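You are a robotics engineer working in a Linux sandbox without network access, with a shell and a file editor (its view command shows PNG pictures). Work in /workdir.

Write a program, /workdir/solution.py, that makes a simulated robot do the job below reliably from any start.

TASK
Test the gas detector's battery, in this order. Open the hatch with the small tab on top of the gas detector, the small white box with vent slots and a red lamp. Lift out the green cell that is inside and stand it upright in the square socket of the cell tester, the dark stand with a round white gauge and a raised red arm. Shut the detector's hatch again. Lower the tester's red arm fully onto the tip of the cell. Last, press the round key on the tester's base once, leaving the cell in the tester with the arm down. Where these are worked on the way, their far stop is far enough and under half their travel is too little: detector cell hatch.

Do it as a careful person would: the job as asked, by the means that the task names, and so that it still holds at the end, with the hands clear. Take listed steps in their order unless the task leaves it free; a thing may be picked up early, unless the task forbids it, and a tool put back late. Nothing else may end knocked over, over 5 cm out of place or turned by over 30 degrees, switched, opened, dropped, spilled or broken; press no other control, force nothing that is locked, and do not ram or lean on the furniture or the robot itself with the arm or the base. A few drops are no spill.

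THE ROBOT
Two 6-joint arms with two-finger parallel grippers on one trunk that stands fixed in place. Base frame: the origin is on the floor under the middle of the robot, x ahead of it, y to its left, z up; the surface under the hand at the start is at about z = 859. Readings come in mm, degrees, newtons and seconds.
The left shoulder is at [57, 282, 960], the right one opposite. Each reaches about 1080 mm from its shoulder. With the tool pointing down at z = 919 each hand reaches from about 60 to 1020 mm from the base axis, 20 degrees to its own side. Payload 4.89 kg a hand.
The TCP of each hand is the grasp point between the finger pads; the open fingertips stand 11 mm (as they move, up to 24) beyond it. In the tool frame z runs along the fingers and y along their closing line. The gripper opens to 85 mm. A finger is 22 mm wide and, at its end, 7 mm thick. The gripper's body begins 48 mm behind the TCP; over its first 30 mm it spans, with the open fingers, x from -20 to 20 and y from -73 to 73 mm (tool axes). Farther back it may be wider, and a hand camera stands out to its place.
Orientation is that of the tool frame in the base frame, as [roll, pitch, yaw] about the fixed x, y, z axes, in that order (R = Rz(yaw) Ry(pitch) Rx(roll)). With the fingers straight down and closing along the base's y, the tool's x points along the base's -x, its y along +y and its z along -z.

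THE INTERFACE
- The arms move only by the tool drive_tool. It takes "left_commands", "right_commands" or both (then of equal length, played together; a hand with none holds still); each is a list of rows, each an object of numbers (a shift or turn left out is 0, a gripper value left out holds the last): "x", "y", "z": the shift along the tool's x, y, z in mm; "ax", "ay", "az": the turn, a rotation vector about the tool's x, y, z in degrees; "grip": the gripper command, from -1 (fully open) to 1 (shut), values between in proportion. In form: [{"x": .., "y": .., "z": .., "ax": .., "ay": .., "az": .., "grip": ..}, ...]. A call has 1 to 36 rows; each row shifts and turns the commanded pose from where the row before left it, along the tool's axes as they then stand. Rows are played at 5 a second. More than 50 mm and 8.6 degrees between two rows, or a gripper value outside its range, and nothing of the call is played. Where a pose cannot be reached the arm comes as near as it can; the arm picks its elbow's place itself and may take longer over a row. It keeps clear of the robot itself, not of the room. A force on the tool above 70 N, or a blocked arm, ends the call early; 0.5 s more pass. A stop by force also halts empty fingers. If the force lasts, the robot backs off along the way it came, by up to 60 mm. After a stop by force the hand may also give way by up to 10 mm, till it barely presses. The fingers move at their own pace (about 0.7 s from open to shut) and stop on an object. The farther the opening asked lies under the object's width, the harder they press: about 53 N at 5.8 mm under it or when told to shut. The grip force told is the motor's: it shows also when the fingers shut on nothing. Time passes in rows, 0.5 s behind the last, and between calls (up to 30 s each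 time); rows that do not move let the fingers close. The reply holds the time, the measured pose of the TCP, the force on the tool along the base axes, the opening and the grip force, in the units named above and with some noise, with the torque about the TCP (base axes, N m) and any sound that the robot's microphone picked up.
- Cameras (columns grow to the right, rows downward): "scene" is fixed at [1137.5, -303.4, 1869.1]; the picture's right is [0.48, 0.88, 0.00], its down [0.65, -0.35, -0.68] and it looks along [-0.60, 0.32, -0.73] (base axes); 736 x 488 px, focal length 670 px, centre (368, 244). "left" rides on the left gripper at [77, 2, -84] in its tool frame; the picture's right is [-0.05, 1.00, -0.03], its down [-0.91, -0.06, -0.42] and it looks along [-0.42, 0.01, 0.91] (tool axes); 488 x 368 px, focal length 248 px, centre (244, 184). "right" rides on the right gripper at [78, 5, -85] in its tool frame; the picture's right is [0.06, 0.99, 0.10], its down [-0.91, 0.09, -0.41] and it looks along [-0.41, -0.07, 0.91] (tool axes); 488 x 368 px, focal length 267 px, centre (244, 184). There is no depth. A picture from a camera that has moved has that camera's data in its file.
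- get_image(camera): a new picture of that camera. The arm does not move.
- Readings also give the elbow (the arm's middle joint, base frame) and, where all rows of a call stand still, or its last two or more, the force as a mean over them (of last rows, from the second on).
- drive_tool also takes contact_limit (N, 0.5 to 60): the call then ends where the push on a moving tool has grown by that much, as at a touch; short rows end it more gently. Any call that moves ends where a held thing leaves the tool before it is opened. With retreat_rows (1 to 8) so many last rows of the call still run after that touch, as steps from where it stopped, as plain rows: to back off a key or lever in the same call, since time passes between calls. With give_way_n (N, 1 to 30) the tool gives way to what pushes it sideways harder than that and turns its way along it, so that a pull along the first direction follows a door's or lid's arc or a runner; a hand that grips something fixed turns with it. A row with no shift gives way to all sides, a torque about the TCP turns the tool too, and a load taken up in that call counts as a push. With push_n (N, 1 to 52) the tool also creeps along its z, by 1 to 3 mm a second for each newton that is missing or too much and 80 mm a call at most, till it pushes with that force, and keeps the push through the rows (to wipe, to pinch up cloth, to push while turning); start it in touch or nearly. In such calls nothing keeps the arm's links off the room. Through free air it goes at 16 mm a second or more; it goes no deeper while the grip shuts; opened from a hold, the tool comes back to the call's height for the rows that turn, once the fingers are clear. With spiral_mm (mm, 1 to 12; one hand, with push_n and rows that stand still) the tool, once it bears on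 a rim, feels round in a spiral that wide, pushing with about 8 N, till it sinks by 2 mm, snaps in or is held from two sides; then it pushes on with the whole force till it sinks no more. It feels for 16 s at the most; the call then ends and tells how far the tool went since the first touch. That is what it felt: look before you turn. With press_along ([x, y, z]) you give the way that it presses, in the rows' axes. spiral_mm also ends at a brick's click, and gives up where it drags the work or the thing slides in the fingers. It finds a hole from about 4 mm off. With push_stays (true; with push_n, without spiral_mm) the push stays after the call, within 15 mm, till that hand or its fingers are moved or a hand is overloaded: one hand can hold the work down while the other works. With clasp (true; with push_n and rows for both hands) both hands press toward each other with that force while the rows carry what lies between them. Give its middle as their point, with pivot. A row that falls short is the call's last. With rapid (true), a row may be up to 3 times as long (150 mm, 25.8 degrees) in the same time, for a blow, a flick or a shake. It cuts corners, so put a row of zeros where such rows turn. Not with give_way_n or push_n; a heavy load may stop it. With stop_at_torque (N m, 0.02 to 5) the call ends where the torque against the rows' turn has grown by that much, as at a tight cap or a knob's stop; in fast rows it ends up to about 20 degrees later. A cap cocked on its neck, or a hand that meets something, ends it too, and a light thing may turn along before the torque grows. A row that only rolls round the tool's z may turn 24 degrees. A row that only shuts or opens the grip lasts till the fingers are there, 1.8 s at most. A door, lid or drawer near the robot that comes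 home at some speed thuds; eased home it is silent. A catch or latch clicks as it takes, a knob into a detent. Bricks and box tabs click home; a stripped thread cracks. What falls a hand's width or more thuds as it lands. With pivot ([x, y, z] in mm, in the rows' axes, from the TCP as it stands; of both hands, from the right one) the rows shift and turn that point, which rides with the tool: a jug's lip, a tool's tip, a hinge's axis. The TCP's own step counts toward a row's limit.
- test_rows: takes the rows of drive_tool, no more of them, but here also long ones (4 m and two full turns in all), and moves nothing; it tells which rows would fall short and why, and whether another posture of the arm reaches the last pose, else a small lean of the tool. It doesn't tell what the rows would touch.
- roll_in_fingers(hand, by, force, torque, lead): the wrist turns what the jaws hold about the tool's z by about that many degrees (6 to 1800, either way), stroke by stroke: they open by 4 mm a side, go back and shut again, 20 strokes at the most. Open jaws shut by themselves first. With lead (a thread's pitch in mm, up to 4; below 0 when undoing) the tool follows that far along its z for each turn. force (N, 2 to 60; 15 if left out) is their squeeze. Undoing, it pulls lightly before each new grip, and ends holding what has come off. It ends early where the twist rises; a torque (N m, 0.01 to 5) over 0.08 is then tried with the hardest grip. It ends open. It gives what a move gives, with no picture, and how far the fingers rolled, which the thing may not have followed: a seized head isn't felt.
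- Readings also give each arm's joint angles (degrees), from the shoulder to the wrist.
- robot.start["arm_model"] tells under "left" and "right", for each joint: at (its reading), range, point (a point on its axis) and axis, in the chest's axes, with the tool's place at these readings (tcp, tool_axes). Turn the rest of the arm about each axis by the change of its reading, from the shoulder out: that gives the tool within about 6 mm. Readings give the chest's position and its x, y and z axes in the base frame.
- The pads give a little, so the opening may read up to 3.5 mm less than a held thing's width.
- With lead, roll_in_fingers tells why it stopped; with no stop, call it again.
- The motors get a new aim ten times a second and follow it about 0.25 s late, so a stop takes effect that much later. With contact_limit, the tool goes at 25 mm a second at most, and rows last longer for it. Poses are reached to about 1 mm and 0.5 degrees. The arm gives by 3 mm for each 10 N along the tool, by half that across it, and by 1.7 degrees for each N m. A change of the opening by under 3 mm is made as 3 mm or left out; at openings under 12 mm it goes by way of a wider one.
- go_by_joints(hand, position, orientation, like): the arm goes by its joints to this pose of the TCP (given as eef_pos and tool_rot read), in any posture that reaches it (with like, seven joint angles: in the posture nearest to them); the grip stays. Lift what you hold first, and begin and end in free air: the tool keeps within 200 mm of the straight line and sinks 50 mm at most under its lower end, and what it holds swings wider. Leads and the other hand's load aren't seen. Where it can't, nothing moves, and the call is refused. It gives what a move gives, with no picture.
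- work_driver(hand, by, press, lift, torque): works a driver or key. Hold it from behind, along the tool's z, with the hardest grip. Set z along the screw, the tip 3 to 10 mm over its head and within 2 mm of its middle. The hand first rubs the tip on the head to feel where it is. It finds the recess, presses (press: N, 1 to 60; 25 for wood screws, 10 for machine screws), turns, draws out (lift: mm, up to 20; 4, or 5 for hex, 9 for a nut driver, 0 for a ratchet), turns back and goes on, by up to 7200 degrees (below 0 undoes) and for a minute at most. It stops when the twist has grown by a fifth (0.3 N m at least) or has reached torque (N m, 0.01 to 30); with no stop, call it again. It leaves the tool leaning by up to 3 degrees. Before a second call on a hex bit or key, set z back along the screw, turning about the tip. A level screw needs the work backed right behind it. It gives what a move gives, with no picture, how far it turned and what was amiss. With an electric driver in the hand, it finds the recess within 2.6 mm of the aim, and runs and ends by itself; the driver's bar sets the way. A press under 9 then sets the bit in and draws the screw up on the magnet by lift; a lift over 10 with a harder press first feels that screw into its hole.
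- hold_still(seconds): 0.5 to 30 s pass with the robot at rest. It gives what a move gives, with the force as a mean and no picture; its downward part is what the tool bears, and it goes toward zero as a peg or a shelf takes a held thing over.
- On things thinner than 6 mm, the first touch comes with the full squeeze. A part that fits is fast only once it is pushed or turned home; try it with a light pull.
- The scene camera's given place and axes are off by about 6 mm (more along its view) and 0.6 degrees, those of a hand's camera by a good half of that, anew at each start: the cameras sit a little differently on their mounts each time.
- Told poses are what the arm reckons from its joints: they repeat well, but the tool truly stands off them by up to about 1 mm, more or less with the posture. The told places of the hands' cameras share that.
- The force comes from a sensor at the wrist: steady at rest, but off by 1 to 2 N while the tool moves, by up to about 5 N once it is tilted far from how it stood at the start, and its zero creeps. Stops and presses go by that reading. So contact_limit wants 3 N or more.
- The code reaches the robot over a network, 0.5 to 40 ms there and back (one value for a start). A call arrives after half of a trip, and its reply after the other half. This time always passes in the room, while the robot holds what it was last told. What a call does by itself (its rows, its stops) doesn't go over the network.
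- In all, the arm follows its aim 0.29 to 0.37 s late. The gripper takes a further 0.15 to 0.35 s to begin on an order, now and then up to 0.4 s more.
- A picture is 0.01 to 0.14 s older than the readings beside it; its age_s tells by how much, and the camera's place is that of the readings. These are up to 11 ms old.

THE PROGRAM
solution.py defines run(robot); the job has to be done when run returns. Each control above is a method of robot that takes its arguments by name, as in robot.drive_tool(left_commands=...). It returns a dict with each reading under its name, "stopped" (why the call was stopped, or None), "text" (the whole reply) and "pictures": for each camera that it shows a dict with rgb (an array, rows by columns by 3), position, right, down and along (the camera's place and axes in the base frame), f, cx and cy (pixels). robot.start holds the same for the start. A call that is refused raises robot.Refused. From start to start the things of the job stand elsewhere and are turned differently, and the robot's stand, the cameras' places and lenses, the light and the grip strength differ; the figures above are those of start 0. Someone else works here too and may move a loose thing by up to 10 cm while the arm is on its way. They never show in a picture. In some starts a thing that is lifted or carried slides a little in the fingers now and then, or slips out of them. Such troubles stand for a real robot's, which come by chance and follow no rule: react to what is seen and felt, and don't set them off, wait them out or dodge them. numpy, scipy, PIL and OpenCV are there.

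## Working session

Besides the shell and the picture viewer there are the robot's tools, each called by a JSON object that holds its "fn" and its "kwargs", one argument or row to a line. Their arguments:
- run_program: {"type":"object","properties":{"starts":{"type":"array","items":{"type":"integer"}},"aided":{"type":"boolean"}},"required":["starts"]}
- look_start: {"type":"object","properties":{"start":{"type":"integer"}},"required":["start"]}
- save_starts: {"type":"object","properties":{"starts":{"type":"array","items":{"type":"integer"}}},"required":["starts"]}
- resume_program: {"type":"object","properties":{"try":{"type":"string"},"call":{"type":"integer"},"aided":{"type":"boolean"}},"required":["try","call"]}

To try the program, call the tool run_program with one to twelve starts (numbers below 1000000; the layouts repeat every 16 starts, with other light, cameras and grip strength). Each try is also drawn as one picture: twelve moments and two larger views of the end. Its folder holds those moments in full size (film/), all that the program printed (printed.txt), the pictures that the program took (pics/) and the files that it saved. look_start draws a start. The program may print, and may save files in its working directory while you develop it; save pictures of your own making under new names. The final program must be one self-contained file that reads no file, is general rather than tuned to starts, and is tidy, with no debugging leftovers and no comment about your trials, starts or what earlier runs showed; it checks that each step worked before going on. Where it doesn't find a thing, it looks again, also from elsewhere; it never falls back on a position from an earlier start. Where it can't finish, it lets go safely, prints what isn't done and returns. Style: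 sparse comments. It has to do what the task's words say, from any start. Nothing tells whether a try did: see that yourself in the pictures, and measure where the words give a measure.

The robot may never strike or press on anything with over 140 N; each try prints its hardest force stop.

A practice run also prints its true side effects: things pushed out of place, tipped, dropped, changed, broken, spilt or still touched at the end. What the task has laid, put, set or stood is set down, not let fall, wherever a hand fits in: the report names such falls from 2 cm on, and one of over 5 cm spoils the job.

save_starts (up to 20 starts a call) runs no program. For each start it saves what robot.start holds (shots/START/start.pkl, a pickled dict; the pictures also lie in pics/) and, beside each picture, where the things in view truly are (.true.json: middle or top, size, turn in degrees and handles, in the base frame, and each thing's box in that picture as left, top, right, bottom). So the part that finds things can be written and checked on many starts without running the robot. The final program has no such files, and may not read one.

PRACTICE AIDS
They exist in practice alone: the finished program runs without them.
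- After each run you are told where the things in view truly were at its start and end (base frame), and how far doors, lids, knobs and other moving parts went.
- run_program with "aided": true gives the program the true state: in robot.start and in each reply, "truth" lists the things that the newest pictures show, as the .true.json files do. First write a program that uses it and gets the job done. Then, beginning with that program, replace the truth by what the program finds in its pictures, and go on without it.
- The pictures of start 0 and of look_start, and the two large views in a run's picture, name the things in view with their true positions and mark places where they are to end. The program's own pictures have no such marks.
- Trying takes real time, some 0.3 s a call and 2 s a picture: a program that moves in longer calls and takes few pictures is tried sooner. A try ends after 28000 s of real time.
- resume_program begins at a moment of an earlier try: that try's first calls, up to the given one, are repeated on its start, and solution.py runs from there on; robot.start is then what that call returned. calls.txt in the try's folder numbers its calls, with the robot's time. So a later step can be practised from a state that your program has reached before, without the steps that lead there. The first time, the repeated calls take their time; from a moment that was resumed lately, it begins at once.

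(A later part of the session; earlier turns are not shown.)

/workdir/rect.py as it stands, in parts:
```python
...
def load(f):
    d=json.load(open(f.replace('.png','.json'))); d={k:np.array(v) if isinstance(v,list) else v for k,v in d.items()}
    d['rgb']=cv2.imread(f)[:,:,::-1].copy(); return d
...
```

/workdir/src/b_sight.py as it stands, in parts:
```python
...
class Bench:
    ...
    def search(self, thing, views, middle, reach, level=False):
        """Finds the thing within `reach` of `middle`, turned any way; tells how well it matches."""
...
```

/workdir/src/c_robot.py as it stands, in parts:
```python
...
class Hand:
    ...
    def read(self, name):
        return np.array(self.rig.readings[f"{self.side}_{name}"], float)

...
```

{"fn": "run_program", "kwargs": {
  "starts": [129,130,131,132,133,134,135,136,137,140,141,143],
  "aided": true
}}

```text
start 129: the program ran to its end; ended at 234 s after 187 calls; force stops 0; side effects: none; picture: runs/023_start129/film.png
truly, at the start (base frame, mm): detector cell hatch middle [471.0, 124.0, 957.0], turned to -0.0 degrees (shut 0.0, open 130.0); tester bay top [486.0, -28.0, 895.0], turned -108.0 degrees; tester contact arm middle [499.0, 15.0, 971.0], turned to 120.0 degrees (shut 0.0, open 120.0); cell test key middle [470.0, -77.0, 898.0], slid to -0.0 (shut 0.0, open 3.0); detector test key middle [452.0, 184.0, 971.0], slid to -0.0 (shut 0.0, open 3.0); cell tester middle [505.0, -55.0, 929.0], turned -108.0 degrees; gas detector middle [459.0, 163.0, 923.0], turned -72.0 degrees; door key card middle [595.0, -391.0, 881.0], turned -91.0 degrees; cleaned stamp middle [589.0, 124.0, 915.0], turned -93.0 degrees; changeover card middle [614.0, 17.0, 880.0], turned -85.0 degrees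; door key card middle [662.0, -391.0, 881.0], turned -87.0 degrees; ink pad middle [684.0, 215.0, 886.0], turned -86.0 degrees; door key card middle [734.0, -391.0, 881.0], turned -89.0 degrees; wrapped lavender soap middle [597.0, -498.0, 889.0], turned -88.0 degrees; wrapped lavender soap middle [663.0, -497.0, 905.0], turned -87.0 degrees; charger contact bar middle [912.0, -131.0, 952.0], turned to -0.0 degrees (shut 0.0, open 110.0)
truly, at the end (base frame, mm): detector cell hatch middle [472.0, 123.0, 957.0], turned to -0.0 degrees (shut 0.0, open 130.0); rechargeable cell middle [485.0, -27.0, 921.0], turned -18.0 degrees; tester bay top [485.0, -28.0, 895.0], turned -108.0 degrees; tester contact arm middle [487.0, -22.0, 949.0], turned to -0.0 degrees (shut 0.0, open 120.0); cell test key middle [469.0, -77.0, 898.0], slid to -0.0 (shut 0.0, open 3.0); cell tester middle [504.0, -55.0, 929.0], turned -108.0 degrees; changeover card middle [614.0, 17.0, 880.0], turned -85.0 degrees; detector test key middle [453.0, 183.0, 971.0], slid to -0.0 (shut 0.0, open 3.0); cleaned stamp middle [589.0, 124.0, 915.0], turned -93.0 degrees; gas detector middle [460.0, 161.0, 923.0], turned -73.0 degrees; door key card middle [595.0, -391.0, 881.0], turned -91.0 degrees; ink pad middle [684.0, 215.0, 886.0], turned -86.0 degrees; door key card middle [662.0, -391.0, 881.0], turned -87.0 degrees; door key card middle [734.0, -391.0, 881.0], turned -89.0 degrees
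truly, parts that move: detector cell hatch turns from 0 (shut) to 130 (open) degrees: -0 at the start, -0 to 130 on the way, -0 at the end; tester contact arm turns from 0 (shut) to 120 (open) degrees: 120 at the start, -0 to 120 on the way, -0 at the end; cell test key slides from 0 (shut) to 3 (open) mm: -0 at the start, -0 to 3.1 on the way, -0 at the end; detector test key slides from 0 (shut) to 3 (open) mm: -0 at the start, -0 to -0 on the way, -0 at the end; charger contact bar turns from 0 (shut) to 110 (open) degrees: -0 at the start, -0 to -0 on the way, -0 at the end
The cell has been tested.

start 130: the program ran to its end; ended at 228 s after 186 calls; force stops 0; side effects: none; picture: runs/023_start130/film.png
truly, at the start (base frame, mm): detector cell hatch middle [434.0, 81.0, 911.0], turned to -0.0 degrees (shut 0.0, open 130.0); tester bay top [438.0, -97.0, 853.0], turned -73.0 degrees; tester contact arm middle [426.0, -57.0, 924.0], turned to 120.0 degrees (shut 0.0, open 120.0); cell test key middle [452.0, -143.0, 856.0], slid to -0.0 (shut 0.0, open 3.0); detector test key middle [450.0, 137.0, 923.0], slid to -0.0 (shut 0.0, open 3.0); door key card middle [616.0, -414.0, 840.0], turned -88.0 degrees; door key card middle [554.0, -413.0, 840.0], turned -91.0 degrees; door key card middle [685.0, -415.0, 840.0], turned -89.0 degrees; cell tester middle [467.0, -107.0, 884.0], turned -73.0 degrees; gas detector middle [444.0, 117.0, 879.0], turned -106.0 degrees; charger contact bar middle [858.0, -176.0, 906.0], turned to -0.0 degrees (shut 0.0, open 110.0); card write key middle [823.0, -420.0, 876.0], slid to -0.0 (shut 0.0, open 3.0); cleaned stamp middle [553.0, 63.0, 872.0], turned -94.0 degrees; wrapped lavender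 soap middle [616.0, -512.0, 847.0], turned -88.0 degrees; wrapped lavender soap middle [554.0, -512.0, 847.0], turned -89.0 degrees; ink pad middle [644.0, 146.0, 845.0], turned -87.0 degrees
truly, at the end (base frame, mm): detector cell hatch middle [433.0, 80.0, 911.0], turned to -0.0 degrees (shut 0.0, open 130.0); rechargeable cell middle [438.0, -96.0, 877.0], turned 16.0 degrees; tester bay top [438.0, -96.0, 853.0], turned -74.0 degrees; tester contact arm middle [436.0, -90.0, 903.0], turned to -0.0 degrees (shut 0.0, open 120.0); cell test key middle [451.0, -142.0, 856.0], slid to -0.0 (shut 0.0, open 3.0); cell tester middle [466.0, -106.0, 884.0], turned -74.0 degrees; changeover card middle [575.0, -36.0, 840.0], turned -86.0 degrees; cleaned stamp middle [553.0, 63.0, 872.0], turned -94.0 degrees; detector test key middle [449.0, 135.0, 923.0], slid to -0.0 (shut 0.0, open 3.0); gas detector middle [444.0, 115.0, 879.0], turned -106.0 degrees; door key card middle [616.0, -414.0, 840.0], turned -88.0 degrees; ink pad middle [644.0, 146.0, 845.0], turned -87.0 degrees; door key card middle [685.0, -415.0, 840.0], turned -89.0 degrees; charger contact bar middle [858.0, -176.0, 906.0], turned to -0.0 degrees (shut 0.0, open 110.0); cell charger middle [861.0, -176.0, 858.0], turned -89.0 degrees
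truly, parts that move: detector cell hatch turns from 0 (shut) to 130 (open) degrees: -0 at the start, -0 to 130 on the way, -0 at the end; tester contact arm turns from 0 (shut) to 120 (open) degrees: 120 at the start, -0 to 120 on the way, -0 at the end; cell test key slides from 0 (shut) to 3 (open) mm: -0 at the start, -0 to 2.9 on the way, -0 at the end; detector test key slides from 0 (shut) to 3 (open) mm: -0 at the start, -0 to -0 on the way, -0 at the end; charger contact bar turns from 0 (shut) to 110 (open) degrees: -0 at the start, -0 to -0 on the way, -0 at the end; card write key slides from 0 (shut) to 3 (open) mm: -0 at the start, -0 to -0 on the way, -0 at the end
The cell has been tested.

start 131: the program ran to its end; ended at 287 s after 225 calls; force stops 0; side effects: none; picture: runs/023_start131/film.png
truly, at the start (base frame, mm): detector cell hatch middle [438.0, -17.0, 911.0], turned to -0.0 degrees (shut 0.0, open 130.0); tester bay top [430.0, -179.0, 847.0], turned -78.0 degrees; tester contact arm middle [421.0, -136.0, 926.0], turned to 116.5 degrees (shut 0.0, open 120.0); cell test key middle [441.0, -230.0, 851.0], slid to -0.0 (shut 0.0, open 3.0); detector test key middle [439.0, 47.0, 924.0], slid to -0.0 (shut 0.0, open 3.0); gas detector middle [439.0, 24.0, 876.0], turned -90.0 degrees; cleaned stamp middle [562.0, -27.0, 868.0], turned -99.0 degrees; ink pad middle [668.0, 55.0, 838.0], turned -92.0 degrees; door key card middle [582.0, -554.0, 833.0], turned -93.0 degrees; door key card middle [655.0, -561.0, 833.0], turned -95.0 degrees; door key card middle [514.0, -547.0, 833.0], turned -97.0 degrees; charger contact bar middle [864.0, -318.0, 906.0], turned to -0.0 degrees (shut 0.0, open 110.0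); card write key middle [801.0, -580.0, 873.0], slid to -0.0 (shut 0.0, open 3.0); cell tester middle [461.0, -193.0, 882.0], turned -78.0 degrees; key card coder middle [852.0, -526.0, 851.0], turned -94.0 degrees; cell charger middle [867.0, -318.0, 853.0], turned -94.0 degrees
truly, at the end (base frame, mm): detector cell hatch middle [438.0, -23.0, 911.0], turned to -0.0 degrees (shut 0.0, open 130.0); rechargeable cell middle [430.0, -179.0, 874.0], turned -1.0 degrees; tester bay top [430.0, -179.0, 847.0], turned -78.0 degrees; tester contact arm middle [429.0, -173.0, 903.0], turned to -0.0 degrees (shut 0.0, open 120.0); cell test key middle [441.0, -230.0, 851.0], slid to -0.0 (shut 0.0, open 3.0); cell tester middle [461.0, -193.0, 882.0], turned -78.0 degrees; changeover card middle [576.0, -137.0, 833.0], turned -91.0 degrees; cleaned stamp middle [562.0, -27.0, 868.0], turned -99.0 degrees; detector test key middle [438.0, 41.0, 924.0], slid to -0.0 (shut 0.0, open 3.0); gas detector middle [438.0, 18.0, 876.0], turned -90.0 degrees; door key card middle [514.0, -547.0, 833.0], turned -97.0 degrees; door key card middle [582.0, -554.0, 833.0], turned -93.0 degrees; ink pad middle [668.0, 55.0, 838.0], turned -92.0 degrees; door key card middle [655.0, -561.0, 833.0], turned -95.0 degrees
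truly, parts that move: detector cell hatch turns from 0 (shut) to 130 (open) degrees: -0 at the start, -0 to 130 on the way, -0 at the end; tester contact arm turns from 0 (shut) to 120 (open) degrees: 116.5 at the start, -0 to 119 on the way, -0 at the end; cell test key slides from 0 (shut) to 3 (open) mm: -0 at the start, -0 to 3.1 on the way, -0 at the end; detector test key slides from 0 (shut) to 3 (open) mm: -0 at the start, -0 to -0 on the way, -0 at the end; charger contact bar turns from 0 (shut) to 110 (open) degrees: -0 at the start, -0 to -0 on the way, -0 at the end; card write key slides from 0 (shut) to 3 (open) mm: -0 at the start, -0 to -0 on the way, -0 at the end
The cell has been tested.

start 132: the program ran to its end; ended at 241 s after 189 calls; force stops 0; side effects: none; picture: runs/023_start132/film.png
truly, at the start (base frame, mm): detector cell hatch middle [427.0, 141.0, 978.0], turned to -0.0 degrees (shut 0.0, open 130.0); tester bay top [446.0, -27.0, 914.0], turned -70.0 degrees; tester contact arm middle [430.0, 16.0, 992.0], turned to 120.0 degrees (shut 0.0, open 120.0); cell test key middle [464.0, -76.0, 918.0], slid to -0.0 (shut 0.0, open 3.0); cell tester middle [478.0, -37.0, 949.0], turned -70.0 degrees; detector test key middle [438.0, 204.0, 991.0], slid to -0.0 (shut 0.0, open 3.0); gas detector middle [434.0, 181.0, 943.0], turned -100.0 degrees; changeover card middle [582.0, 40.0, 900.0], turned -84.0 degrees; cleaned stamp middle [554.0, 148.0, 935.0], turned -92.0 degrees; door key card middle [574.0, -374.0, 900.0], turned -89.0 degrees; door key card middle [642.0, -372.0, 900.0], turned -85.0 degrees; ink pad middle [644.0, 242.0, 906.0], turned -85.0 degrees
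truly, at the end (base frame, mm): detector cell hatch middle [428.0, 138.0, 978.0], turned to -0.0 degrees (shut 0.0, open 130.0); rechargeable cell middle [446.0, -28.0, 941.0], turned 20.0 degrees; tester bay top [446.0, -27.0, 914.0], turned -70.0 degrees; tester contact arm middle [444.0, -21.0, 970.0], turned to -0.0 degrees (shut 0.0, open 120.0); cell test key middle [464.0, -76.0, 918.0], slid to -0.0 (shut 0.0, open 3.0); cell tester middle [478.0, -37.0, 949.0], turned -70.0 degrees; changeover card middle [582.0, 40.0, 900.0], turned -84.0 degrees; cleaned stamp middle [554.0, 148.0, 935.0], turned -92.0 degrees; detector test key middle [439.0, 201.0, 991.0], slid to -0.0 (shut 0.0, open 3.0); gas detector middle [435.0, 179.0, 943.0], turned -100.0 degrees; ink pad middle [644.0, 242.0, 906.0], turned -85.0 degrees; cell charger middle [882.0, -102.0, 920.0], turned -87.0 degrees
truly, parts that move: detector cell hatch turns from 0 (shut) to 130 (open) degrees: -0 at the start, -0 to 130 on the way, -0 at the end; tester contact arm turns from 0 (shut) to 120 (open) degrees: 120 at the start, -0 to 120 on the way, -0 at the end; cell test key slides from 0 (shut) to 3 (open) mm: -0 at the start, -0 to 3.1 on the way, -0 at the end; detector test key slides from 0 (shut) to 3 (open) mm: -0 at the start, -0 to -0 on the way, -0 at the end; charger contact bar turns from 0 (shut) to 110 (open) degrees: -0 at the start, -0 to -0 on the way, -0 at the end
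The cell has been tested.

start 133: the program ran to its end; ended at 236 s after 188 calls; force stops 0; side effects: none; picture: runs/023_start133/film.png
truly, at the start (base frame, mm): detector cell hatch middle [454.0, 77.0, 905.0], turned to -0.0 degrees (shut 0.0, open 130.0); tester bay top [458.0, -69.0, 847.0], turned -84.0 degrees; tester contact arm middle [453.0, -27.0, 919.0], turned to 120.0 degrees (shut 0.0, open 120.0); cell test key middle [463.0, -117.0, 850.0], slid to -0.0 (shut 0.0, open 3.0); detector test key middle [457.0, 135.0, 918.0], slid to -0.0 (shut 0.0, open 3.0); gas detector middle [456.0, 114.0, 874.0], turned -94.0 degrees; cleaned stamp middle [553.0, 78.0, 866.0], turned -92.0 degrees; cell tester middle [484.0, -85.0, 879.0], turned -84.0 degrees; ink pad middle [639.0, 165.0, 839.0], turned -85.0 degrees; door key card middle [569.0, -406.0, 834.0], turned -89.0 degrees; changeover card middle [578.0, -22.0, 833.0], turned -84.0 degrees; door key card middle [632.0, -404.0, 834.0], turned -86.0 degrees; door key card middle [699.0, -403.0, 834.0], turned -88.0 degrees; wrapped lavender soap middle [574.0, -505.0, 841.0], turned -87.0 degrees; charger contact bar middle [860.0, -155.0, 901.0], turned to -0.0 degrees (shut 0.0, open 110.0)
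truly, at the end (base frame, mm): detector cell hatch middle [454.0, 75.0, 905.0], turned to -0.0 degrees (shut 0.0, open 130.0); rechargeable cell middle [457.0, -69.0, 871.0], turned 5.0 degrees; tester bay top [457.0, -69.0, 847.0], turned -84.0 degrees; tester contact arm middle [457.0, -63.0, 898.0], turned to -0.0 degrees (shut 0.0, open 120.0); cell test key middle [462.0, -117.0, 850.0], slid to -0.0 (shut 0.0, open 3.0); cell tester middle [484.0, -84.0, 879.0], turned -84.0 degrees; changeover card middle [578.0, -22.0, 833.0], turned -84.0 degrees; cleaned stamp middle [553.0, 78.0, 866.0], turned -92.0 degrees; detector test key middle [457.0, 134.0, 918.0], slid to -0.0 (shut 0.0, open 3.0); gas detector middle [456.0, 112.0, 874.0], turned -94.0 degrees; ink pad middle [639.0, 165.0, 839.0], turned -85.0 degrees; charger contact bar middle [860.0, -155.0, 901.0], turned to -0.0 degrees (shut 0.0, open 110.0); cell charger middle [863.0, -155.0, 852.0], turned -87.0 degrees
truly, parts that move: detector cell hatch turns from 0 (shut) to 130 (open) degrees: -0 at the start, -0 to 126.5 on the way, -0 at the end; tester contact arm turns from 0 (shut) to 120 (open) degrees: 120 at the start, -0 to 120 on the way, -0 at the end; cell test key slides from 0 (shut) to 3 (open) mm: -0 at the start, -0 to 2.9 on the way, -0 at the end; detector test key slides from 0 (shut) to 3 (open) mm: -0 at the start, -0 to -0 on the way, -0 at the end; charger contact bar turns from 0 (shut) to 110 (open) degrees: -0 at the start, -0 to -0 on the way, -0 at the end
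The cell has been tested.

start 134: the program ran to its end; ended at 285 s after 221 calls; force stops 0; side effects: none; picture: runs/023_start134/film.png
truly, at the start (base frame, mm): detector cell hatch middle [613.0, 93.0, 933.0], turned to -0.0 degrees (shut 0.0, open 130.0); tester bay top [623.0, -63.0, 870.0], turned -92.0 degrees; tester contact arm middle [624.0, -18.0, 947.0], turned to 120.0 degrees (shut 0.0, open 120.0); cell test key middle [621.0, -114.0, 874.0], slid to -0.0 (shut 0.0, open 3.0); detector test key middle [633.0, 153.0, 946.0], slid to -0.0 (shut 0.0, open 3.0); cell tester middle [648.0, -83.0, 905.0], turned -92.0 degrees; gas detector middle [626.0, 131.0, 899.0], turned -109.0 degrees; changeover card middle [766.0, -38.0, 856.0], turned -90.0 degrees; cleaned stamp middle [749.0, 71.0, 891.0], turned -98.0 degrees; door key card middle [717.0, -442.0, 857.0], turned -95.0 degrees
truly, at the end (base frame, mm): detector cell hatch middle [611.0, 89.0, 933.0], turned to -0.0 degrees (shut 0.0, open 130.0); rechargeable cell middle [623.0, -62.0, 896.0], turned -3.0 degrees; tester bay top [623.0, -63.0, 870.0], turned -92.0 degrees; tester contact arm middle [623.0, -56.0, 925.0], turned to -0.0 degrees (shut 0.0, open 120.0); cell test key middle [621.0, -114.0, 874.0], slid to -0.0 (shut 0.0, open 3.0); cell tester middle [648.0, -83.0, 905.0], turned -92.0 degrees; changeover card middle [766.0, -38.0, 856.0], turned -90.0 degrees; cleaned stamp middle [749.0, 71.0, 891.0], turned -98.0 degrees; detector test key middle [631.0, 148.0, 946.0], slid to -0.0 (shut 0.0, open 3.0); gas detector middle [624.0, 127.0, 899.0], turned -109.0 degrees; ink pad middle [847.0, 155.0, 862.0], turned -91.0 degrees; charger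 contact bar middle [1042.0, -206.0, 928.0], turned to -0.0 degrees (shut 0.0, open 110.0)
truly, parts that move: detector cell hatch turns from 0 (shut) to 130 (open) degrees: -0 at the start, -0 to 130 on the way, -0 at the end; tester contact arm turns from 0 (shut) to 120 (open) degrees: 120 at the start, -0 to 120 on the way, -0 at the end; cell test key slides from 0 (shut) to 3 (open) mm: -0 at the start, -0 to 3.1 on the way, -0 at the end; detector test key slides from 0 (shut) to 3 (open) mm: -0 at the start, -0 to -0 on the way, -0 at the end; charger contact bar turns from 0 (shut) to 110 (open) degrees: -0 at the start, -0 to -0 on the way, -0 at the end
The cell has been tested.

start 135: the program ran to its end; ended at 218 s after 255 calls; force stops 0; side effects: none; picture: runs/023_start135/film.png
truly, at the start (base frame, mm): detector cell hatch middle [779.0, 101.0, 1051.0], turned to -0.0 degrees (shut 0.0, open 130.0); tester bay top [756.0, -61.0, 988.0], turned -100.0 degrees; tester contact arm middle [764.0, -17.0, 1065.0], turned to 120.0 degrees (shut 0.0, open 120.0); cell test key middle [747.0, -113.0, 992.0], slid to -0.0 (shut 0.0, open 3.0); cell tester middle [779.0, -85.0, 1023.0], turned -100.0 degrees; detector test key middle [786.0, 164.0, 1065.0], slid to -0.0 (shut 0.0, open 3.0)
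truly, at the end (base frame, mm): detector cell hatch middle [778.0, 96.0, 1058.0], turned to 14.0 degrees (shut 0.0, open 130.0); rechargeable cell middle [756.0, -61.0, 1014.0], turned -10.0 degrees; tester bay top [756.0, -61.0, 988.0], turned -100.0 degrees; tester contact arm middle [764.0, -17.0, 1065.0], turned to 120.0 degrees (shut 0.0, open 120.0); cell test key middle [747.0, -113.0, 992.0], slid to -0.0 (shut 0.0, open 3.0); detector test key middle [786.0, 161.0, 1065.0], slid to -0.0 (shut 0.0, open 3.0); gas detector middle [783.0, 138.0, 1017.0], turned -97.0 degrees; cleaned stamp middle [890.0, 75.0, 1009.0], turned -99.0 degrees; cell tester middle [779.0, -85.0, 1023.0], turned -100.0 degrees; changeover card middle [904.0, -35.0, 974.0], turned -91.0 degrees; ink pad middle [994.0, 157.0, 979.0], turned -92.0 degrees; shampoo drawer middle [802.0, -13.0, 802.0], slid to 0.0 (shut 0.0, open 399.0)
truly, parts that move: detector cell hatch turns from 0 (shut) to 130 (open) degrees: -0 at the start, -0 to 124.1 on the way, 14 at the end; tester contact arm turns from 0 (shut) to 120 (open) degrees: 120 at the start, 120 to 120 on the way, 120 at the end; cell test key slides from 0 (shut) to 3 (open) mm: -0 at the start, -0 to -0 on the way, -0 at the end; detector test key slides from 0 (shut) to 3 (open) mm: -0 at the start, -0 to -0 on the way, -0 at the end; shampoo drawer slides from 0 (shut) to 399 (open) mm: 0 at the start, 0 to 0 on the way, 0 at the end
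Looking again: the right hand fell short of its goal (out of reach).
Looking again: the right hand fell short of its goal (out of reach).
Looking again: the place is out of the right hand's reach.
Looking again: the place is out of the right hand's reach.
Looking again: the place is out of the right hand's reach.
Looking again: the place is out of the right hand's reach.
Stopped, as the place is out of the right hand's reach. Not done: shutting the hatch, lowering the red arm, pressing the key.

start 136: the program ran to its end; ended at 236 s after 186 calls; force stops 0; side effects: none; picture: runs/023_start136/film.png
truly, at the start (base frame, mm): detector cell hatch middle [394.0, 16.0, 829.0], turned to -0.0 degrees (shut 0.0, open 130.0); tester bay top [425.0, -124.0, 772.0], turned -97.0 degrees; tester contact arm middle [430.0, -87.0, 844.0], turned to 112.3 degrees (shut 0.0, open 120.0); cell test key middle [419.0, -171.0, 775.0], slid to -0.0 (shut 0.0, open 3.0); detector test key middle [398.0, 73.0, 841.0], slid to -0.0 (shut 0.0, open 3.0); cell tester middle [447.0, -145.0, 803.0], turned -97.0 degrees; ink pad middle [587.0, 105.0, 763.0], turned -85.0 degrees; gas detector middle [396.0, 52.0, 798.0], turned -94.0 degrees; cleaned stamp middle [505.0, 18.0, 790.0], turned -92.0 degrees; changeover card middle [530.0, -80.0, 758.0], turned -83.0 degrees; door key card middle [525.0, -459.0, 758.0], turned -89.0 degrees; door key card middle [586.0, -457.0, 758.0], turned -85.0 degrees; door key card middle [650.0, -455.0, 758.0], turned -87.0 degrees; charger contact bar middle [802.0, -209.0, 824.0], turned to -0.0 degrees (shut 0.0, open 110.0); wrapped lavender soap middle [531.0, -557.0, 766.0], turned 94.0 degrees; wrapped lavender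 soap middle [589.0, -555.0, 766.0], turned -85.0 degrees
truly, at the end (base frame, mm): detector cell hatch middle [394.0, 12.0, 829.0], turned to -0.0 degrees (shut 0.0, open 130.0); rechargeable cell middle [425.0, -123.0, 795.0], turned -8.0 degrees; tester bay top [426.0, -123.0, 772.0], turned -98.0 degrees; tester contact arm middle [426.0, -117.0, 822.0], turned to -0.0 degrees (shut 0.0, open 120.0); cell test key middle [419.0, -169.0, 775.0], slid to -0.0 (shut 0.0, open 3.0); cell tester middle [447.0, -144.0, 803.0], turned -98.0 degrees; changeover card middle [531.0, -80.0, 758.0], turned -84.0 degrees; cleaned stamp middle [505.0, 18.0, 790.0], turned -92.0 degrees; detector test key middle [399.0, 70.0, 841.0], slid to -0.0 (shut 0.0, open 3.0); gas detector middle [397.0, 49.0, 798.0], turned -94.0 degrees; door key card middle [525.0, -459.0, 758.0], turned -89.0 degrees; ink pad middle [587.0, 105.0, 763.0], turned -85.0 degrees; door key card middle [586.0, -457.0, 758.0], turned -85.0 degrees; cotton guest napkin middle [685.0, 678.0, 809.0], its own corners [[823.0, 518.0, 809.0], [804.0, 839.0, 811.0], [556.0, 832.0, 810.0], [575.0, 511.0, 810.0]], 100% lying open; charger contact bar middle [802.0, -209.0, 824.0], turned to -0.0 degrees (shut 0.0, open 110.0); door key card middle [650.0, -455.0, 758.0], turned -87.0 degrees
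truly, parts that move: detector cell hatch turns from 0 (shut) to 130 (open) degrees: -0 at the start, -0 to 130 on the way, -0 at the end; tester contact arm turns from 0 (shut) to 120 (open) degrees: 112.3 at the start, -0 to 114.3 on the way, -0 at the end; cell test key slides from 0 (shut) to 3 (open) mm: -0 at the start, -0 to 2.8 on the way, -0 at the end; detector test key slides from 0 (shut) to 3 (open) mm: -0 at the start, -0 to -0 on the way, -0 at the end; charger contact bar turns from 0 (shut) to 110 (open) degrees: -0 at the start, -0 to -0 on the way, -0 at the end
The cell has been tested.

start 137: the program ran to its end; ended at 230 s after 183 calls; force stops 0; side effects: none; picture: runs/023_start137/film.png
truly, at the start (base frame, mm): detector cell hatch middle [483.0, 42.0, 846.0], turned to -0.0 degrees (shut 0.0, open 130.0); tester bay top [494.0, -108.0, 789.0], turned -102.0 degrees; tester contact arm middle [502.0, -68.0, 859.0], turned to 120.0 degrees (shut 0.0, open 120.0); cell test key middle [484.0, -153.0, 793.0], slid to -0.0 (shut 0.0, open 3.0); detector test key middle [476.0, 98.0, 858.0], slid to -0.0 (shut 0.0, open 3.0); gas detector middle [478.0, 78.0, 816.0], turned -82.0 degrees; door key card middle [578.0, -435.0, 777.0], turned -93.0 degrees; door key card middle [638.0, -438.0, 777.0], turned -89.0 degrees; wrapped lavender soap middle [575.0, -531.0, 784.0], turned -91.0 degrees; cleaned stamp middle [592.0, 31.0, 808.0], turned -96.0 degrees; door key card middle [705.0, -440.0, 777.0], turned -91.0 degrees; cell tester middle [513.0, -130.0, 821.0], turned -102.0 degrees; guest shower gel bottle middle [573.0, -589.0, 816.0], turned -92.0 degrees; wrapped lavender soap middle [635.0, -533.0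, 784.0], turned -89.0 degrees; guest shower gel bottle middle [624.0, -591.0, 816.0], turned -90.0 degrees; ink pad middle [682.0, 110.0, 782.0], turned -89.0 degrees
truly, at the end (base frame, mm): detector cell hatch middle [484.0, 40.0, 846.0], turned to -0.0 degrees (shut 0.0, open 130.0); rechargeable cell middle [495.0, -107.0, 813.0], turned -13.0 degrees; tester bay top [494.0, -106.0, 789.0], turned -103.0 degrees; tester contact arm middle [496.0, -101.0, 839.0], turned to -0.0 degrees (shut 0.0, open 120.0); cell test key middle [484.0, -152.0, 793.0], slid to -0.0 (shut 0.0, open 3.0); cell tester middle [514.0, -129.0, 821.0], turned -103.0 degrees; changeover card middle [611.0, -66.0, 777.0], turned -88.0 degrees; cleaned stamp middle [592.0, 31.0, 808.0], turned -96.0 degrees; detector test key middle [476.0, 96.0, 858.0], slid to -0.0 (shut 0.0, open 3.0); gas detector middle [479.0, 76.0, 816.0], turned -83.0 degrees; door key card middle [578.0, -435.0, 777.0], turned -93.0 degrees; door key card middle [638.0, -438.0, 777.0], turned -89.0 degrees; ink pad middle [682.0, 110.0, 782.0], turned -89.0 degrees; door key card middle [705.0, -440.0, 777.0], turned -91.0 degrees; charger contact bar middle [879.0, -212.0, 842.0], turned to -0.0 degrees (shut 0.0, open 110.0); wrapped lavender soap middle [575.0, -531.0, 784.0], turned -91.0 degrees
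truly, parts that move: detector cell hatch turns from 0 (shut) to 130 (open) degrees: -0 at the start, -0 to 129.2 on the way, -0 at the end; tester contact arm turns from 0 (shut) to 120 (open) degrees: 120 at the start, -0 to 120 on the way, -0 at the end; cell test key slides from 0 (shut) to 3 (open) mm: -0 at the start, -0 to 2.8 on the way, -0 at the end; detector test key slides from 0 (shut) to 3 (open) mm: -0 at the start, -0 to -0 on the way, -0 at the end; card write key slides from 0 (shut) to 3 (open) mm: -0 at the start, -0 to -0 on the way, -0 at the end; charger contact bar turns from 0 (shut) to 110 (open) degrees: -0 at the start, -0 to -0 on the way, -0 at the end
The cell has been tested.

start 140: the program ran to its end; ended at 230 s after 182 calls; force stops 0; side effects: none; picture: runs/023_start140/film.png
truly, at the start (base frame, mm): detector cell hatch middle [436.0, 82.0, 949.0], turned to -0.0 degrees (shut 0.0, open 130.0); tester bay top [427.0, -70.0, 890.0], turned -83.0 degrees; tester contact arm middle [422.0, -31.0, 963.0], turned to 115.4 degrees (shut 0.0, open 120.0); cell test key middle [432.0, -118.0, 894.0], slid to -0.0 (shut 0.0, open 3.0); detector test key middle [450.0, 139.0, 961.0], slid to -0.0 (shut 0.0, open 3.0); gas detector middle [445.0, 118.0, 917.0], turned -104.0 degrees; cleaned stamp middle [546.0, 84.0, 910.0], turned -95.0 degrees; ink pad middle [633.0, 169.0, 883.0], turned -88.0 degrees; cell tester middle [453.0, -86.0, 923.0], turned -83.0 degrees; door key card middle [534.0, -411.0, 878.0], turned -93.0 degrees; door key card middle [597.0, -413.0, 878.0], turned -89.0 degrees; changeover card middle [565.0, -19.0, 877.0], turned -87.0 degrees; door key card middle [659.0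, -416.0, 878.0], turned -91.0 degrees; wrapped lavender soap middle [593.0, -515.0, 901.0], turned -89.0 degrees; wrapped lavender soap middle [535.0, -514.0, 884.0], turned -90.0 degrees; guest shower gel bottle middle [533.0, -575.0, 916.0], turned -92.0 degrees
truly, at the end (base frame, mm): detector cell hatch middle [435.0, 81.0, 949.0], turned to -0.0 degrees (shut 0.0, open 130.0); rechargeable cell middle [426.0, -68.0, 915.0], turned 5.0 degrees; tester bay top [426.0, -69.0, 890.0], turned -84.0 degrees; tester contact arm middle [425.0, -63.0, 941.0], turned to -0.0 degrees (shut 0.0, open 120.0); cell test key middle [431.0, -116.0, 894.0], slid to -0.0 (shut 0.0, open 3.0); cell tester middle [452.0, -84.0, 923.0], turned -84.0 degrees; changeover card middle [565.0, -19.0, 877.0], turned -87.0 degrees; detector test key middle [449.0, 138.0, 961.0], slid to -0.0 (shut 0.0, open 3.0); gas detector middle [444.0, 117.0, 917.0], turned -103.0 degrees; cleaned stamp middle [546.0, 84.0, 910.0], turned -95.0 degrees; ink pad middle [633.0, 169.0, 883.0], turned -88.0 degrees; charger contact bar middle [827.0, -171.0, 944.0], turned to -0.0 degrees (shut 0.0, open 110.0); cell charger middle [830.0, -171.0, 896.0], turned -90.0 degrees
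truly, parts that move: detector cell hatch turns from 0 (shut) to 130 (open) degrees: -0 at the start, -0 to 130 on the way, -0 at the end; tester contact arm turns from 0 (shut) to 120 (open) degrees: 115.4 at the start, -0 to 119.2 on the way, -0 at the end; cell test key slides from 0 (shut) to 3 (open) mm: -0 at the start, -0 to 2.9 on the way, -0 at the end; detector test key slides from 0 (shut) to 3 (open) mm: -0 at the start, -0 to -0 on the way, -0 at the end; charger contact bar turns from 0 (shut) to 110 (open) degrees: -0 at the start, -0 to -0 on the way, -0 at the end
The cell has been tested.

start 141: the program ran to its end; ended at 231 s after 187 calls; force stops 0; side effects: none; picture: runs/023_start141/film.png
truly, at the start (base frame, mm): detector cell hatch middle [363.0, 131.0, 861.0], turned to -0.0 degrees (shut 0.0, open 130.0); rechargeable cell middle [365.0, 139.0, 843.0], turned 75.0 degrees; tester bay top [381.0, 0.0, 805.0], turned -82.0 degrees; tester contact arm middle [376.0, 39.0, 874.0], turned to 115.8 degrees (shut 0.0, open 120.0); cell test key middle [387.0, -45.0, 808.0], slid to -0.0 (shut 0.0, open 3.0); charger contact bar middle [759.0, -91.0, 857.0], turned to -0.0 degrees (shut 0.0, open 110.0); detector test key middle [378.0, 185.0, 873.0], slid to -0.0 (shut 0.0, open 3.0); cell charger middle [762.0, -91.0, 810.0], turned -87.0 degrees; ink pad middle [555.0, 216.0, 798.0], turned -85.0 degrees; cell charger plug middle [903.0, -58.0, 956.0], turned -87.0 degrees; cell tester middle [407.0, -14.0, 836.0], turned -82.0 degrees; changeover card middle [498.0, 37.0, 792.0], turned -84.0 degrees; gas detector middle [373.0, 165.0, 831.0], turned -105.0 degrees; cleaned stamp middle [475.0, 132.0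, 823.0], turned -92.0 degrees; cell charger cord middle [869.0, -70.0, 835.0]; key card coder middle [771.0, -275.0, 808.0], turned -87.0 degrees
truly, at the end (base frame, mm): detector cell hatch middle [362.0, 129.0, 861.0], turned to -0.0 degrees (shut 0.0, open 130.0); rechargeable cell middle [380.0, 2.0, 828.0], turned 7.0 degrees; tester bay top [381.0, 2.0, 805.0], turned -83.0 degrees; tester contact arm middle [380.0, 8.0, 854.0], turned to -0.0 degrees (shut 0.0, open 120.0); cell test key middle [387.0, -44.0, 808.0], slid to -0.0 (shut 0.0, open 3.0); cell tester middle [407.0, -13.0, 836.0], turned -83.0 degrees; changeover card middle [498.0, 37.0, 792.0], turned -84.0 degrees; detector test key middle [377.0, 183.0, 873.0], slid to -0.0 (shut 0.0, open 3.0); cleaned stamp middle [475.0, 132.0, 823.0], turned -92.0 degrees; gas detector middle [371.0, 164.0, 831.0], turned -105.0 degrees; ink pad middle [555.0, 216.0, 798.0], turned -85.0 degrees; charger contact bar middle [759.0, -91.0, 857.0], turned to -0.0 degrees (shut 0.0, open 110.0); cell charger middle [762.0, -91.0, 810.0], turned -87.0 degrees; cotton guest napkin middle [651.0, 783.0, 802.0], its own corners [[785.0, 626.0, 801.0], [769.0, 940.0, 803.0], [527.0, 936.0, 802.0], [542.0, 622.0, 802.0]], 100% lying open
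truly, parts that move: detector cell hatch turns from 0 (shut) to 130 (open) degrees: -0 at the start, -0 to 129.7 on the way, -0 at the end; tester contact arm turns from 0 (shut) to 120 (open) degrees: 115.8 at the start, -0 to 116.4 on the way, -0 at the end; cell test key slides from 0 (shut) to 3 (open) mm: -0 at the start, -0 to 2.8 on the way, -0 at the end; charger contact bar turns from 0 (shut) to 110 (open) degrees: -0 at the start, -0 to -0 on the way, -0 at the end; detector test key slides from 0 (shut) to 3 (open) mm: -0 at the start, -0 to -0 on the way, -0 at the end; card write key slides from 0 (shut) to 3 (open) mm: -0 at the start, -0 to -0 on the way, -0 at the end
The cell has been tested.

start 143: the program ran to its end; ended at 248 s after 188 calls; force stops 0; side effects: none; picture: runs/023_start143/film.png
truly, at the start (base frame, mm): detector cell hatch middle [436.0, 124.0, 944.0], turned to -0.0 degrees (shut 0.0, open 130.0); tester bay top [474.0, -30.0, 887.0], turned -79.0 degrees; tester contact arm middle [466.0, 7.0, 958.0], turned to 111.8 degrees (shut 0.0, open 120.0); cell test key middle [483.0, -76.0, 891.0], slid to -0.0 (shut 0.0, open 3.0); cell tester middle [500.0, -43.0, 919.0], turned -79.0 degrees; detector test key middle [451.0, 179.0, 956.0], slid to -0.0 (shut 0.0, open 3.0); gas detector middle [446.0, 159.0, 913.0], turned -105.0 degrees; changeover card middle [586.0, 24.0, 874.0], turned -84.0 degrees; ink pad middle [642.0, 205.0, 879.0], turned -85.0 degrees; cleaned stamp middle [562.0, 121.0, 906.0], turned -92.0 degrees; door key card middle [579.0, -347.0, 875.0], turned -89.0 degrees; door key card middle [640.0, -346.0, 875.0], turned -85.0 degrees; door key card middle [701.0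, -344.0, 875.0], turned -87.0 degrees
truly, at the end (base frame, mm): detector cell hatch middle [435.0, 123.0, 944.0], turned to -0.0 degrees (shut 0.0, open 130.0); rechargeable cell middle [472.0, -30.0, 911.0], turned 23.0 degrees; tester bay top [473.0, -30.0, 887.0], turned -79.0 degrees; tester contact arm middle [472.0, -24.0, 937.0], turned to -0.0 degrees (shut 0.0, open 120.0); cell test key middle [482.0, -76.0, 891.0], slid to -0.0 (shut 0.0, open 3.0); cell tester middle [500.0, -43.0, 919.0], turned -79.0 degrees; changeover card middle [586.0, 24.0, 874.0], turned -84.0 degrees; cleaned stamp middle [562.0, 121.0, 906.0], turned -92.0 degrees; detector test key middle [450.0, 178.0, 956.0], slid to -0.0 (shut 0.0, open 3.0); gas detector middle [444.0, 159.0, 913.0], turned -105.0 degrees; shampoo drawer middle [496.0, 32.0, 720.0], slid to 0.0 (shut 0.0, open 346.0); ink pad middle [642.0, 205.0, 879.0], turned -85.0 degrees; charger contact bar middle [850.0, -103.0, 940.0], turned to -0.0 degrees (shut 0.0, open 110.0); cell charger middle [853.0, -103.0, 893.0], turned -86.0 degrees
truly, parts that move: detector cell hatch turns from 0 (shut) to 130 (open) degrees: -0 at the start, -0 to 130 on the way, -0 at the end; tester contact arm turns from 0 (shut) to 120 (open) degrees: 111.8 at the start, -0 to 118.8 on the way, -0 at the end; cell test key slides from 0 (shut) to 3 (open) mm: -0 at the start, -0 to 2.8 on the way, -0 at the end; detector test key slides from 0 (shut) to 3 (open) mm: -0 at the start, -0 to -0 on the way, -0 at the end; shampoo drawer slides from 0 (shut) to 346 (open) mm: 0 at the start, 0 to 0 on the way, 0 at the end; charger contact bar turns from 0 (shut) to 110 (open) degrees: -0 at the start, -0 to -0 on the way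, -0 at the end; soaps drawer slides from 0 (shut) to 346 (open) mm: 0 at the start, 0 to 0 on the way, 0 at the end
The cell has been tested.
```

```bash
cd /workdir && cat > rep.py <<'E'
import sys,glob,re,pickle,numpy as np
np.set_printoptions(precision=1,suppress=True,linewidth=220)
for d in sorted(glob.glob(f'runs/{sys.argv[1]}*')):
    L=open(d+'/log.txt').read().split('\n'); D=pickle.load(open(d+'/data.pkl','rb'))
    def Fs(key,side='R'): return np.array([eval(m.group(1)) for l in L if re.search(key,l) for m in [re.search(side+r' p\[.*?\] F(\[.*?\])',l)] if m] or [[0,0,0]])
    g=max([float(m) for l in L for m in re.findall(r' g([\d.]+)',l)])
    fol=[float(m.group(1)) for l in L for m in [re.search(r'follow .* -> ([-\d.]+)',l)] if m]; se=[m.group(1) for l in L for m in [re.search(r'search .* -> ([-\d.]+)',l)] if m]
    o=f"{d[5:]} g{g:.0f} pull{-Fs('pull_tab')[:,2].min():.0f} N{Fs('pull_tab','L')[:,2].max():.0f} shut{Fs('press_hatch')[:,2].max():.0f} arm{Fs('sweep_arm')[:,2].max():.0f} key{Fs('press_key')[:,2].max():.0f} holds{sum('steady {' in l for l in L)} sw{sum('swing {' in l for l in L)} ins{sum('insert_cell {' in l for l in L)} search{','.join(se)} fol{min(fol or [0])}"
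    if 'gas detector' in D[-1]['truth']:
        last={}
        for i,x in enumerate(D):
            T=x['truth']
            for n,v,tol in (('tes','cell tester',1.2),('det','gas detector',3.5),('arm','tester contact arm',1.5)):
                if v in T:
                    c=np.array([T[v]['now']] if n=='arm' else T[v]['centre']+[T[v]['yaw']])
                    if n in last and np.linalg.norm(c-last[n])>tol and c[0]>1: o+=f" |{n}@{i}:{x['tag'][:12]}{c-last[n]}"
                    last[n]=c
        rel=[((x['R'].T@(x['truth']['rechargeable cell']['centre']-x['p'])).round().astype(int).tolist(),x['truth']['rechargeable cell']['tilt']) for x in D if x['held'] is not None]; o+=f' {rel[-1:]}'
    print(o)
E
python rep.py 023; lg(){ cut -c1-230 runs/$1/log.txt | sed 's/state.*(/(/; s/stopped in row.*as was asked.*/TOUCH/; s/open_hatch.attempt.//'; }; lg 023_start131 | grep -A1 "pull_tab" | head -24;  lg 023_start134 | grep  "pull_tab" | head -16 | tail -6; lg 023_start135 | grep -v "test:" | grep -B3 -A2 "OUT OF"
```

```text
023_start129 g42 pull10 N13 shut9 arm14 key7 holds2 sw4 ins1 search0.61,0.5,0.55 fol0.5 [([5, 1, 31], 1)]
023_start130 g49 pull16 N24 shut18 arm7 key6 holds2 sw4 ins1 search0.54,0.57,0.57 fol0.46 |tes@20:move_cell/tr[-1.  1.  0. -1.] [([3, 1, 31], 1)]
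023_start131 g50 pull19 N27 shut22 arm8 key12 holds4 sw4 ins1 search0.57,0.56,0.62 fol0.47 |arm@23:move_cell/tr[2.5] [([4, 0, 31], 1)]
023_start132 g57 pull13 N20 shut20 arm9 key8 holds2 sw4 ins1 search0.61,0.56,0.56 fol0.49 [([4, 0, 31], 0)]
023_start133 g95 pull11 N25 shut12 arm8 key8 holds2 sw4 ins1 search0.59,0.53,0.61 fol0.49 [([4, 0, 33], 0)]
023_start134 g24 pull10 N15 shut11 arm12 key8 holds4 sw4 ins1 search0.56,0.49,0.6 fol0.5 [([2, -1, 32], 0)]
023_start135 g96 pull11 N21 shut0 arm0 key0 holds2 sw4 ins1 search0.57,0.52,0.59 fol0.53 [([3, 1, 31], 1)]
023_start136 g47 pull9 N13 shut8 arm12 key8 holds2 sw4 ins1 search0.55,0.54,0.6 fol0.47 |tes@20:move_cell/tr[ 0.  1.  0. -1.] |arm@20:move_cell/tr[2.] [([4, 1, 33], 0)]
023_start137 g51 pull8 N10 shut7 arm10 key8 holds2 sw4 ins1 search0.59,0.49,0.5 fol0.5 |tes@20:move_cell/tr[ 0.  1.  0. -1.] [([2, 1, 31], 0)]
023_start140 g45 pull9 N13 shut8 arm7 key9 holds2 sw4 ins1 search0.59,0.57,0.59 fol0.52 |tes@20:move_cell/tr[-1.  2.  0. -1.] |arm@20:move_cell/tr[3.8] [([3, 0, 31], 1)]
023_start141 g51 pull13 N17 shut12 arm11 key6 holds2 sw4 ins1 search0.62,0.44,0.49 fol0.49 |tes@20:move_cell/tr[ 0.  1.  0. -1.] [([3, 0, 32], 0)]
023_start143 g50 pull4 N13 shut10 arm25 key11 holds2 sw4 ins2 search0.59,0.53,0.57 fol0.51 |arm@20:move_cell/tr[7.] [([3, 0, 31], 1)]
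64.1 open_hatch/unlatch/pull_tab  R p[437.8, -49.9, 927.0] F[-0.1, 0.4, 0.7] w20.9 g49.4 |  
65.0 open_hatch/unlatch/pull_tab  L p[438.6, 31.7, 891.7] F[-0.7, 1.4, 3.9] w53.6 g47.7 ; R p[438.1, -49.9, 927.9] F[0.4, -1.2, -2.2] w20.9 g48.4 |  
65.8 open_hatch/unlatch/pull_tab  L p[438.9, 31.2, 891.8] F[-0.9, 1.5, 7.8] w53.6 g48.1 ; R p[438.1, -50.4, 928.0] F[0.9, -1.4, -7.8] w20.9 g48.3 |  
66.7 open_hatch/unlatch/pull_tab  L p[439.3, 31.2, 892.6] F[-2.1, 0.2, 13.1] w53.6 g48.4 ; R p[438.5, -50.3, 929.0] F[1.4, -0.3, -12.3] w20.9 g48.6 |  
67.5 open_hatch/unlatch/pull_tab  L p[439.3, 31.6, 892.8] F[-2.4, 2.4, 20.3] w53.6 g47.7 ; R p[438.5, -50.0, 930.2] F[0.6, -0.8, -16.0] w20.9 g48.6 |  
68.4 open_hatch/unlatch/pull_tab  L p[439.8, 31.7, 893.2] F[-3.0, 3.2, 22.1] w53.6 g47.5 ; R p[438.6, -50.1, 932.2] F[2.3, -1.3, -16.9] w20.9 g49.6 |  
69.2 open_hatch/unlatch/pull_tab  L p[439.9, 31.4, 893.6] F[-6.4, 3.8, 26.6] w53.6 g47.4 ; R p[438.4, -50.3, 933.9] F[4.3, -1.9, -17.6] w20.9 g48.6 |  
70.1 open_hatch/unlatch/pull_tab  L p[440.1, 31.3, 894.1] F[-2.7, 4.6, 26.2] w53.6 g47.3 ; R p[438.6, -50.6, 935.7] F[3.1, -1.5, -18.7] w20.9 g48.7 |  
70.9 open_hatch/unlatch/pull_tab  L p[439.5, 31.6, 892.3] F[-4.3, 1.0, 26.3] w53.6 g46.9 ; R p[438.9, -51.1, 942.4] F[0.1, -3.9, -5.7] w20.9 g48.4 |  
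71.8 open_hatch/unlatch/pull_tab  L p[439.0, 32.6, 893.4] F[0.5, -1.6, 8.0] w53.6 g46.9 ; R p[438.1, -50.4, 943.0] F[0.2, 3.1, 1.6] w20.9 g49.0 |  
72.6 open_hatch/unlatch/pull_tab  L p[438.8, 32.2, 893.6] F[0.4, 0.5, 1.7] w53.6 g47.2 ; R p[438.1, -50.7, 942.7] F[-0.3, 1.1, 2.4] w20.9 g48.7 |  
74.3 open_hatch/unlatch  R p[438.2, -50.8, 941.7] F[-0.4, 0.3, 0.2] w36.4 g0.0 |  
--
112.6 open_hatch/unlatch/pull_tab  R p[437.2, -54.3, 929.8] F[-0.5, 1.2, 0.9] w20.9 g48.8 |  
113.4 open_hatch/unlatch/pull_tab  L p[438.0, 28.5, 892.2] F[-1.3, 0.7, 5.0] w53.3 g48.2 ; R p[437.2, -54.2, 930.8] F[0.7, -0.3, -2.9] w20.9 g48.6 |  
114.3 open_hatch/unlatch/pull_tab  L p[438.3, 28.7, 892.3] F[-2.4, -0.7, 7.3] w53.3 g47.4 ; R p[437.3, -54.0, 933.2] F[1.3, 1.5, -3.1] w20.9 g49.0 |  
115.1 open_hatch/unlatch/pull_tab  L p[438.4, 28.5, 892.2] F[-2.8, 1.7, 9.7] w53.3 g47.5 ; R p[437.4, -54.0, 934.7] F[1.5, -0.1, -4.9] w20.9 g48.7 |  
116.0 open_hatch/unlatch/pull_tab  L p[438.8, 28.3, 892.1] F[-1.6, -0.9, 11.8] w53.3 g47.5 ; R p[437.8, -54.1, 936.1] F[1.2, 0.3, -6.3] w20.9 g49.1 |  
116.8 open_hatch/unlatch/pull_tab  L p[438.8, 28.3, 892.1] F[-0.8, -0.7, 11.4] w53.3 g47.8 ; R p[437.8, -53.9, 937.7] F[0.2, 0.8, -7.2] w20.9 g48.9 |  
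117.7 open_hatch/unlatch/pull_tab  L p[438.9, 28.3, 892.1] F[-2.1, -0.7, 14.4] w53.3 g47.3 ; R p[437.8, -54.1, 939.7] F[1.5, 1.2, -7.9] w20.9 g48.7 |  
118.5 open_hatch/unlatch/pull_tab  L p[438.9, 28.2, 892.1] F[-2.2, -1.1, 15.9] w53.3 g47.8 ; R p[437.7, -54.2, 941.8] F[1.5, 2.8, -6.9] w20.9 g48.7 |  
119.4 open_hatch/unlatch/pull_tab  L p[438.9, 28.0, 892.1] F[-2.2, -1.4, 14.2] w53.3 g47.9 ; R p[437.7, -54.1, 944.4] F[2.2, 3.5, -6.7] w20.9 g49.0 |  
120.2 open_hatch/unlatch/pull_tab  L p[438.7, 28.4, 892.2] F[1.7, -0.5, 4.1] w53.3 g48.0 ; R p[437.7, -53.9, 944.2] F[-0.7, 0.7, -1.2] w20.9 g48.7 |  
121.1 open_hatch/unlatch/pull_tab  L p[438.7, 28.4, 892.3] F[-0.7, 0.4, 4.1] w53.3 g48.3 ; R p[437.8, -53.9, 943.9] F[0.2, 0.9, -1.4] w20.9 g49.1 |  
109.0 open_hatch/unlatch/pull_tab  R p[599.9, 58.3, 952.1] F[0.4, -1.5, 0.9] w20.4 g22.7 |  
109.9 open_hatch/unlatch/pull_tab  L p[627.0, 136.5, 914.1] F[-1.1, 0.9, 5.0] w52.8 g22.2 ; R p[600.0, 58.6, 953.7] F[0.6, -1.1, -0.8] w20.4 g22.3 |  
110.8 open_hatch/unlatch/pull_tab  L p[627.1, 136.5, 914.1] F[-1.3, 0.7, 6.3] w52.8 g21.8 ; R p[599.7, 58.7, 955.3] F[0.2, -1.1, -1.4] w20.4 g23.0 |  
111.7 open_hatch/unlatch/pull_tab  L p[627.0, 136.4, 914.2] F[0.4, 0.4, 4.2] w52.8 g22.2 ; R p[599.7, 58.7, 956.3] F[-0.5, -0.6, -2.2] w20.4 g22.2 |  
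112.6 open_hatch/unlatch/pull_tab  L p[627.2, 136.4, 914.2] F[-0.6, 1.0, 7.0] w52.8 g22.3 ; R p[599.7, 58.6, 958.2] F[0.6, -1.4, -4.0] w20.4 g22.8 |  
113.5 open_hatch/unlatch/pull_tab  L p[627.2, 136.4, 914.2] F[-0.9, 0.8, 9.6] w52.8 g22.4 ; R p[599.9, 58.3, 960.3] F[0.5, -0.9, -3.8] w20.4 g23.3 |  
```

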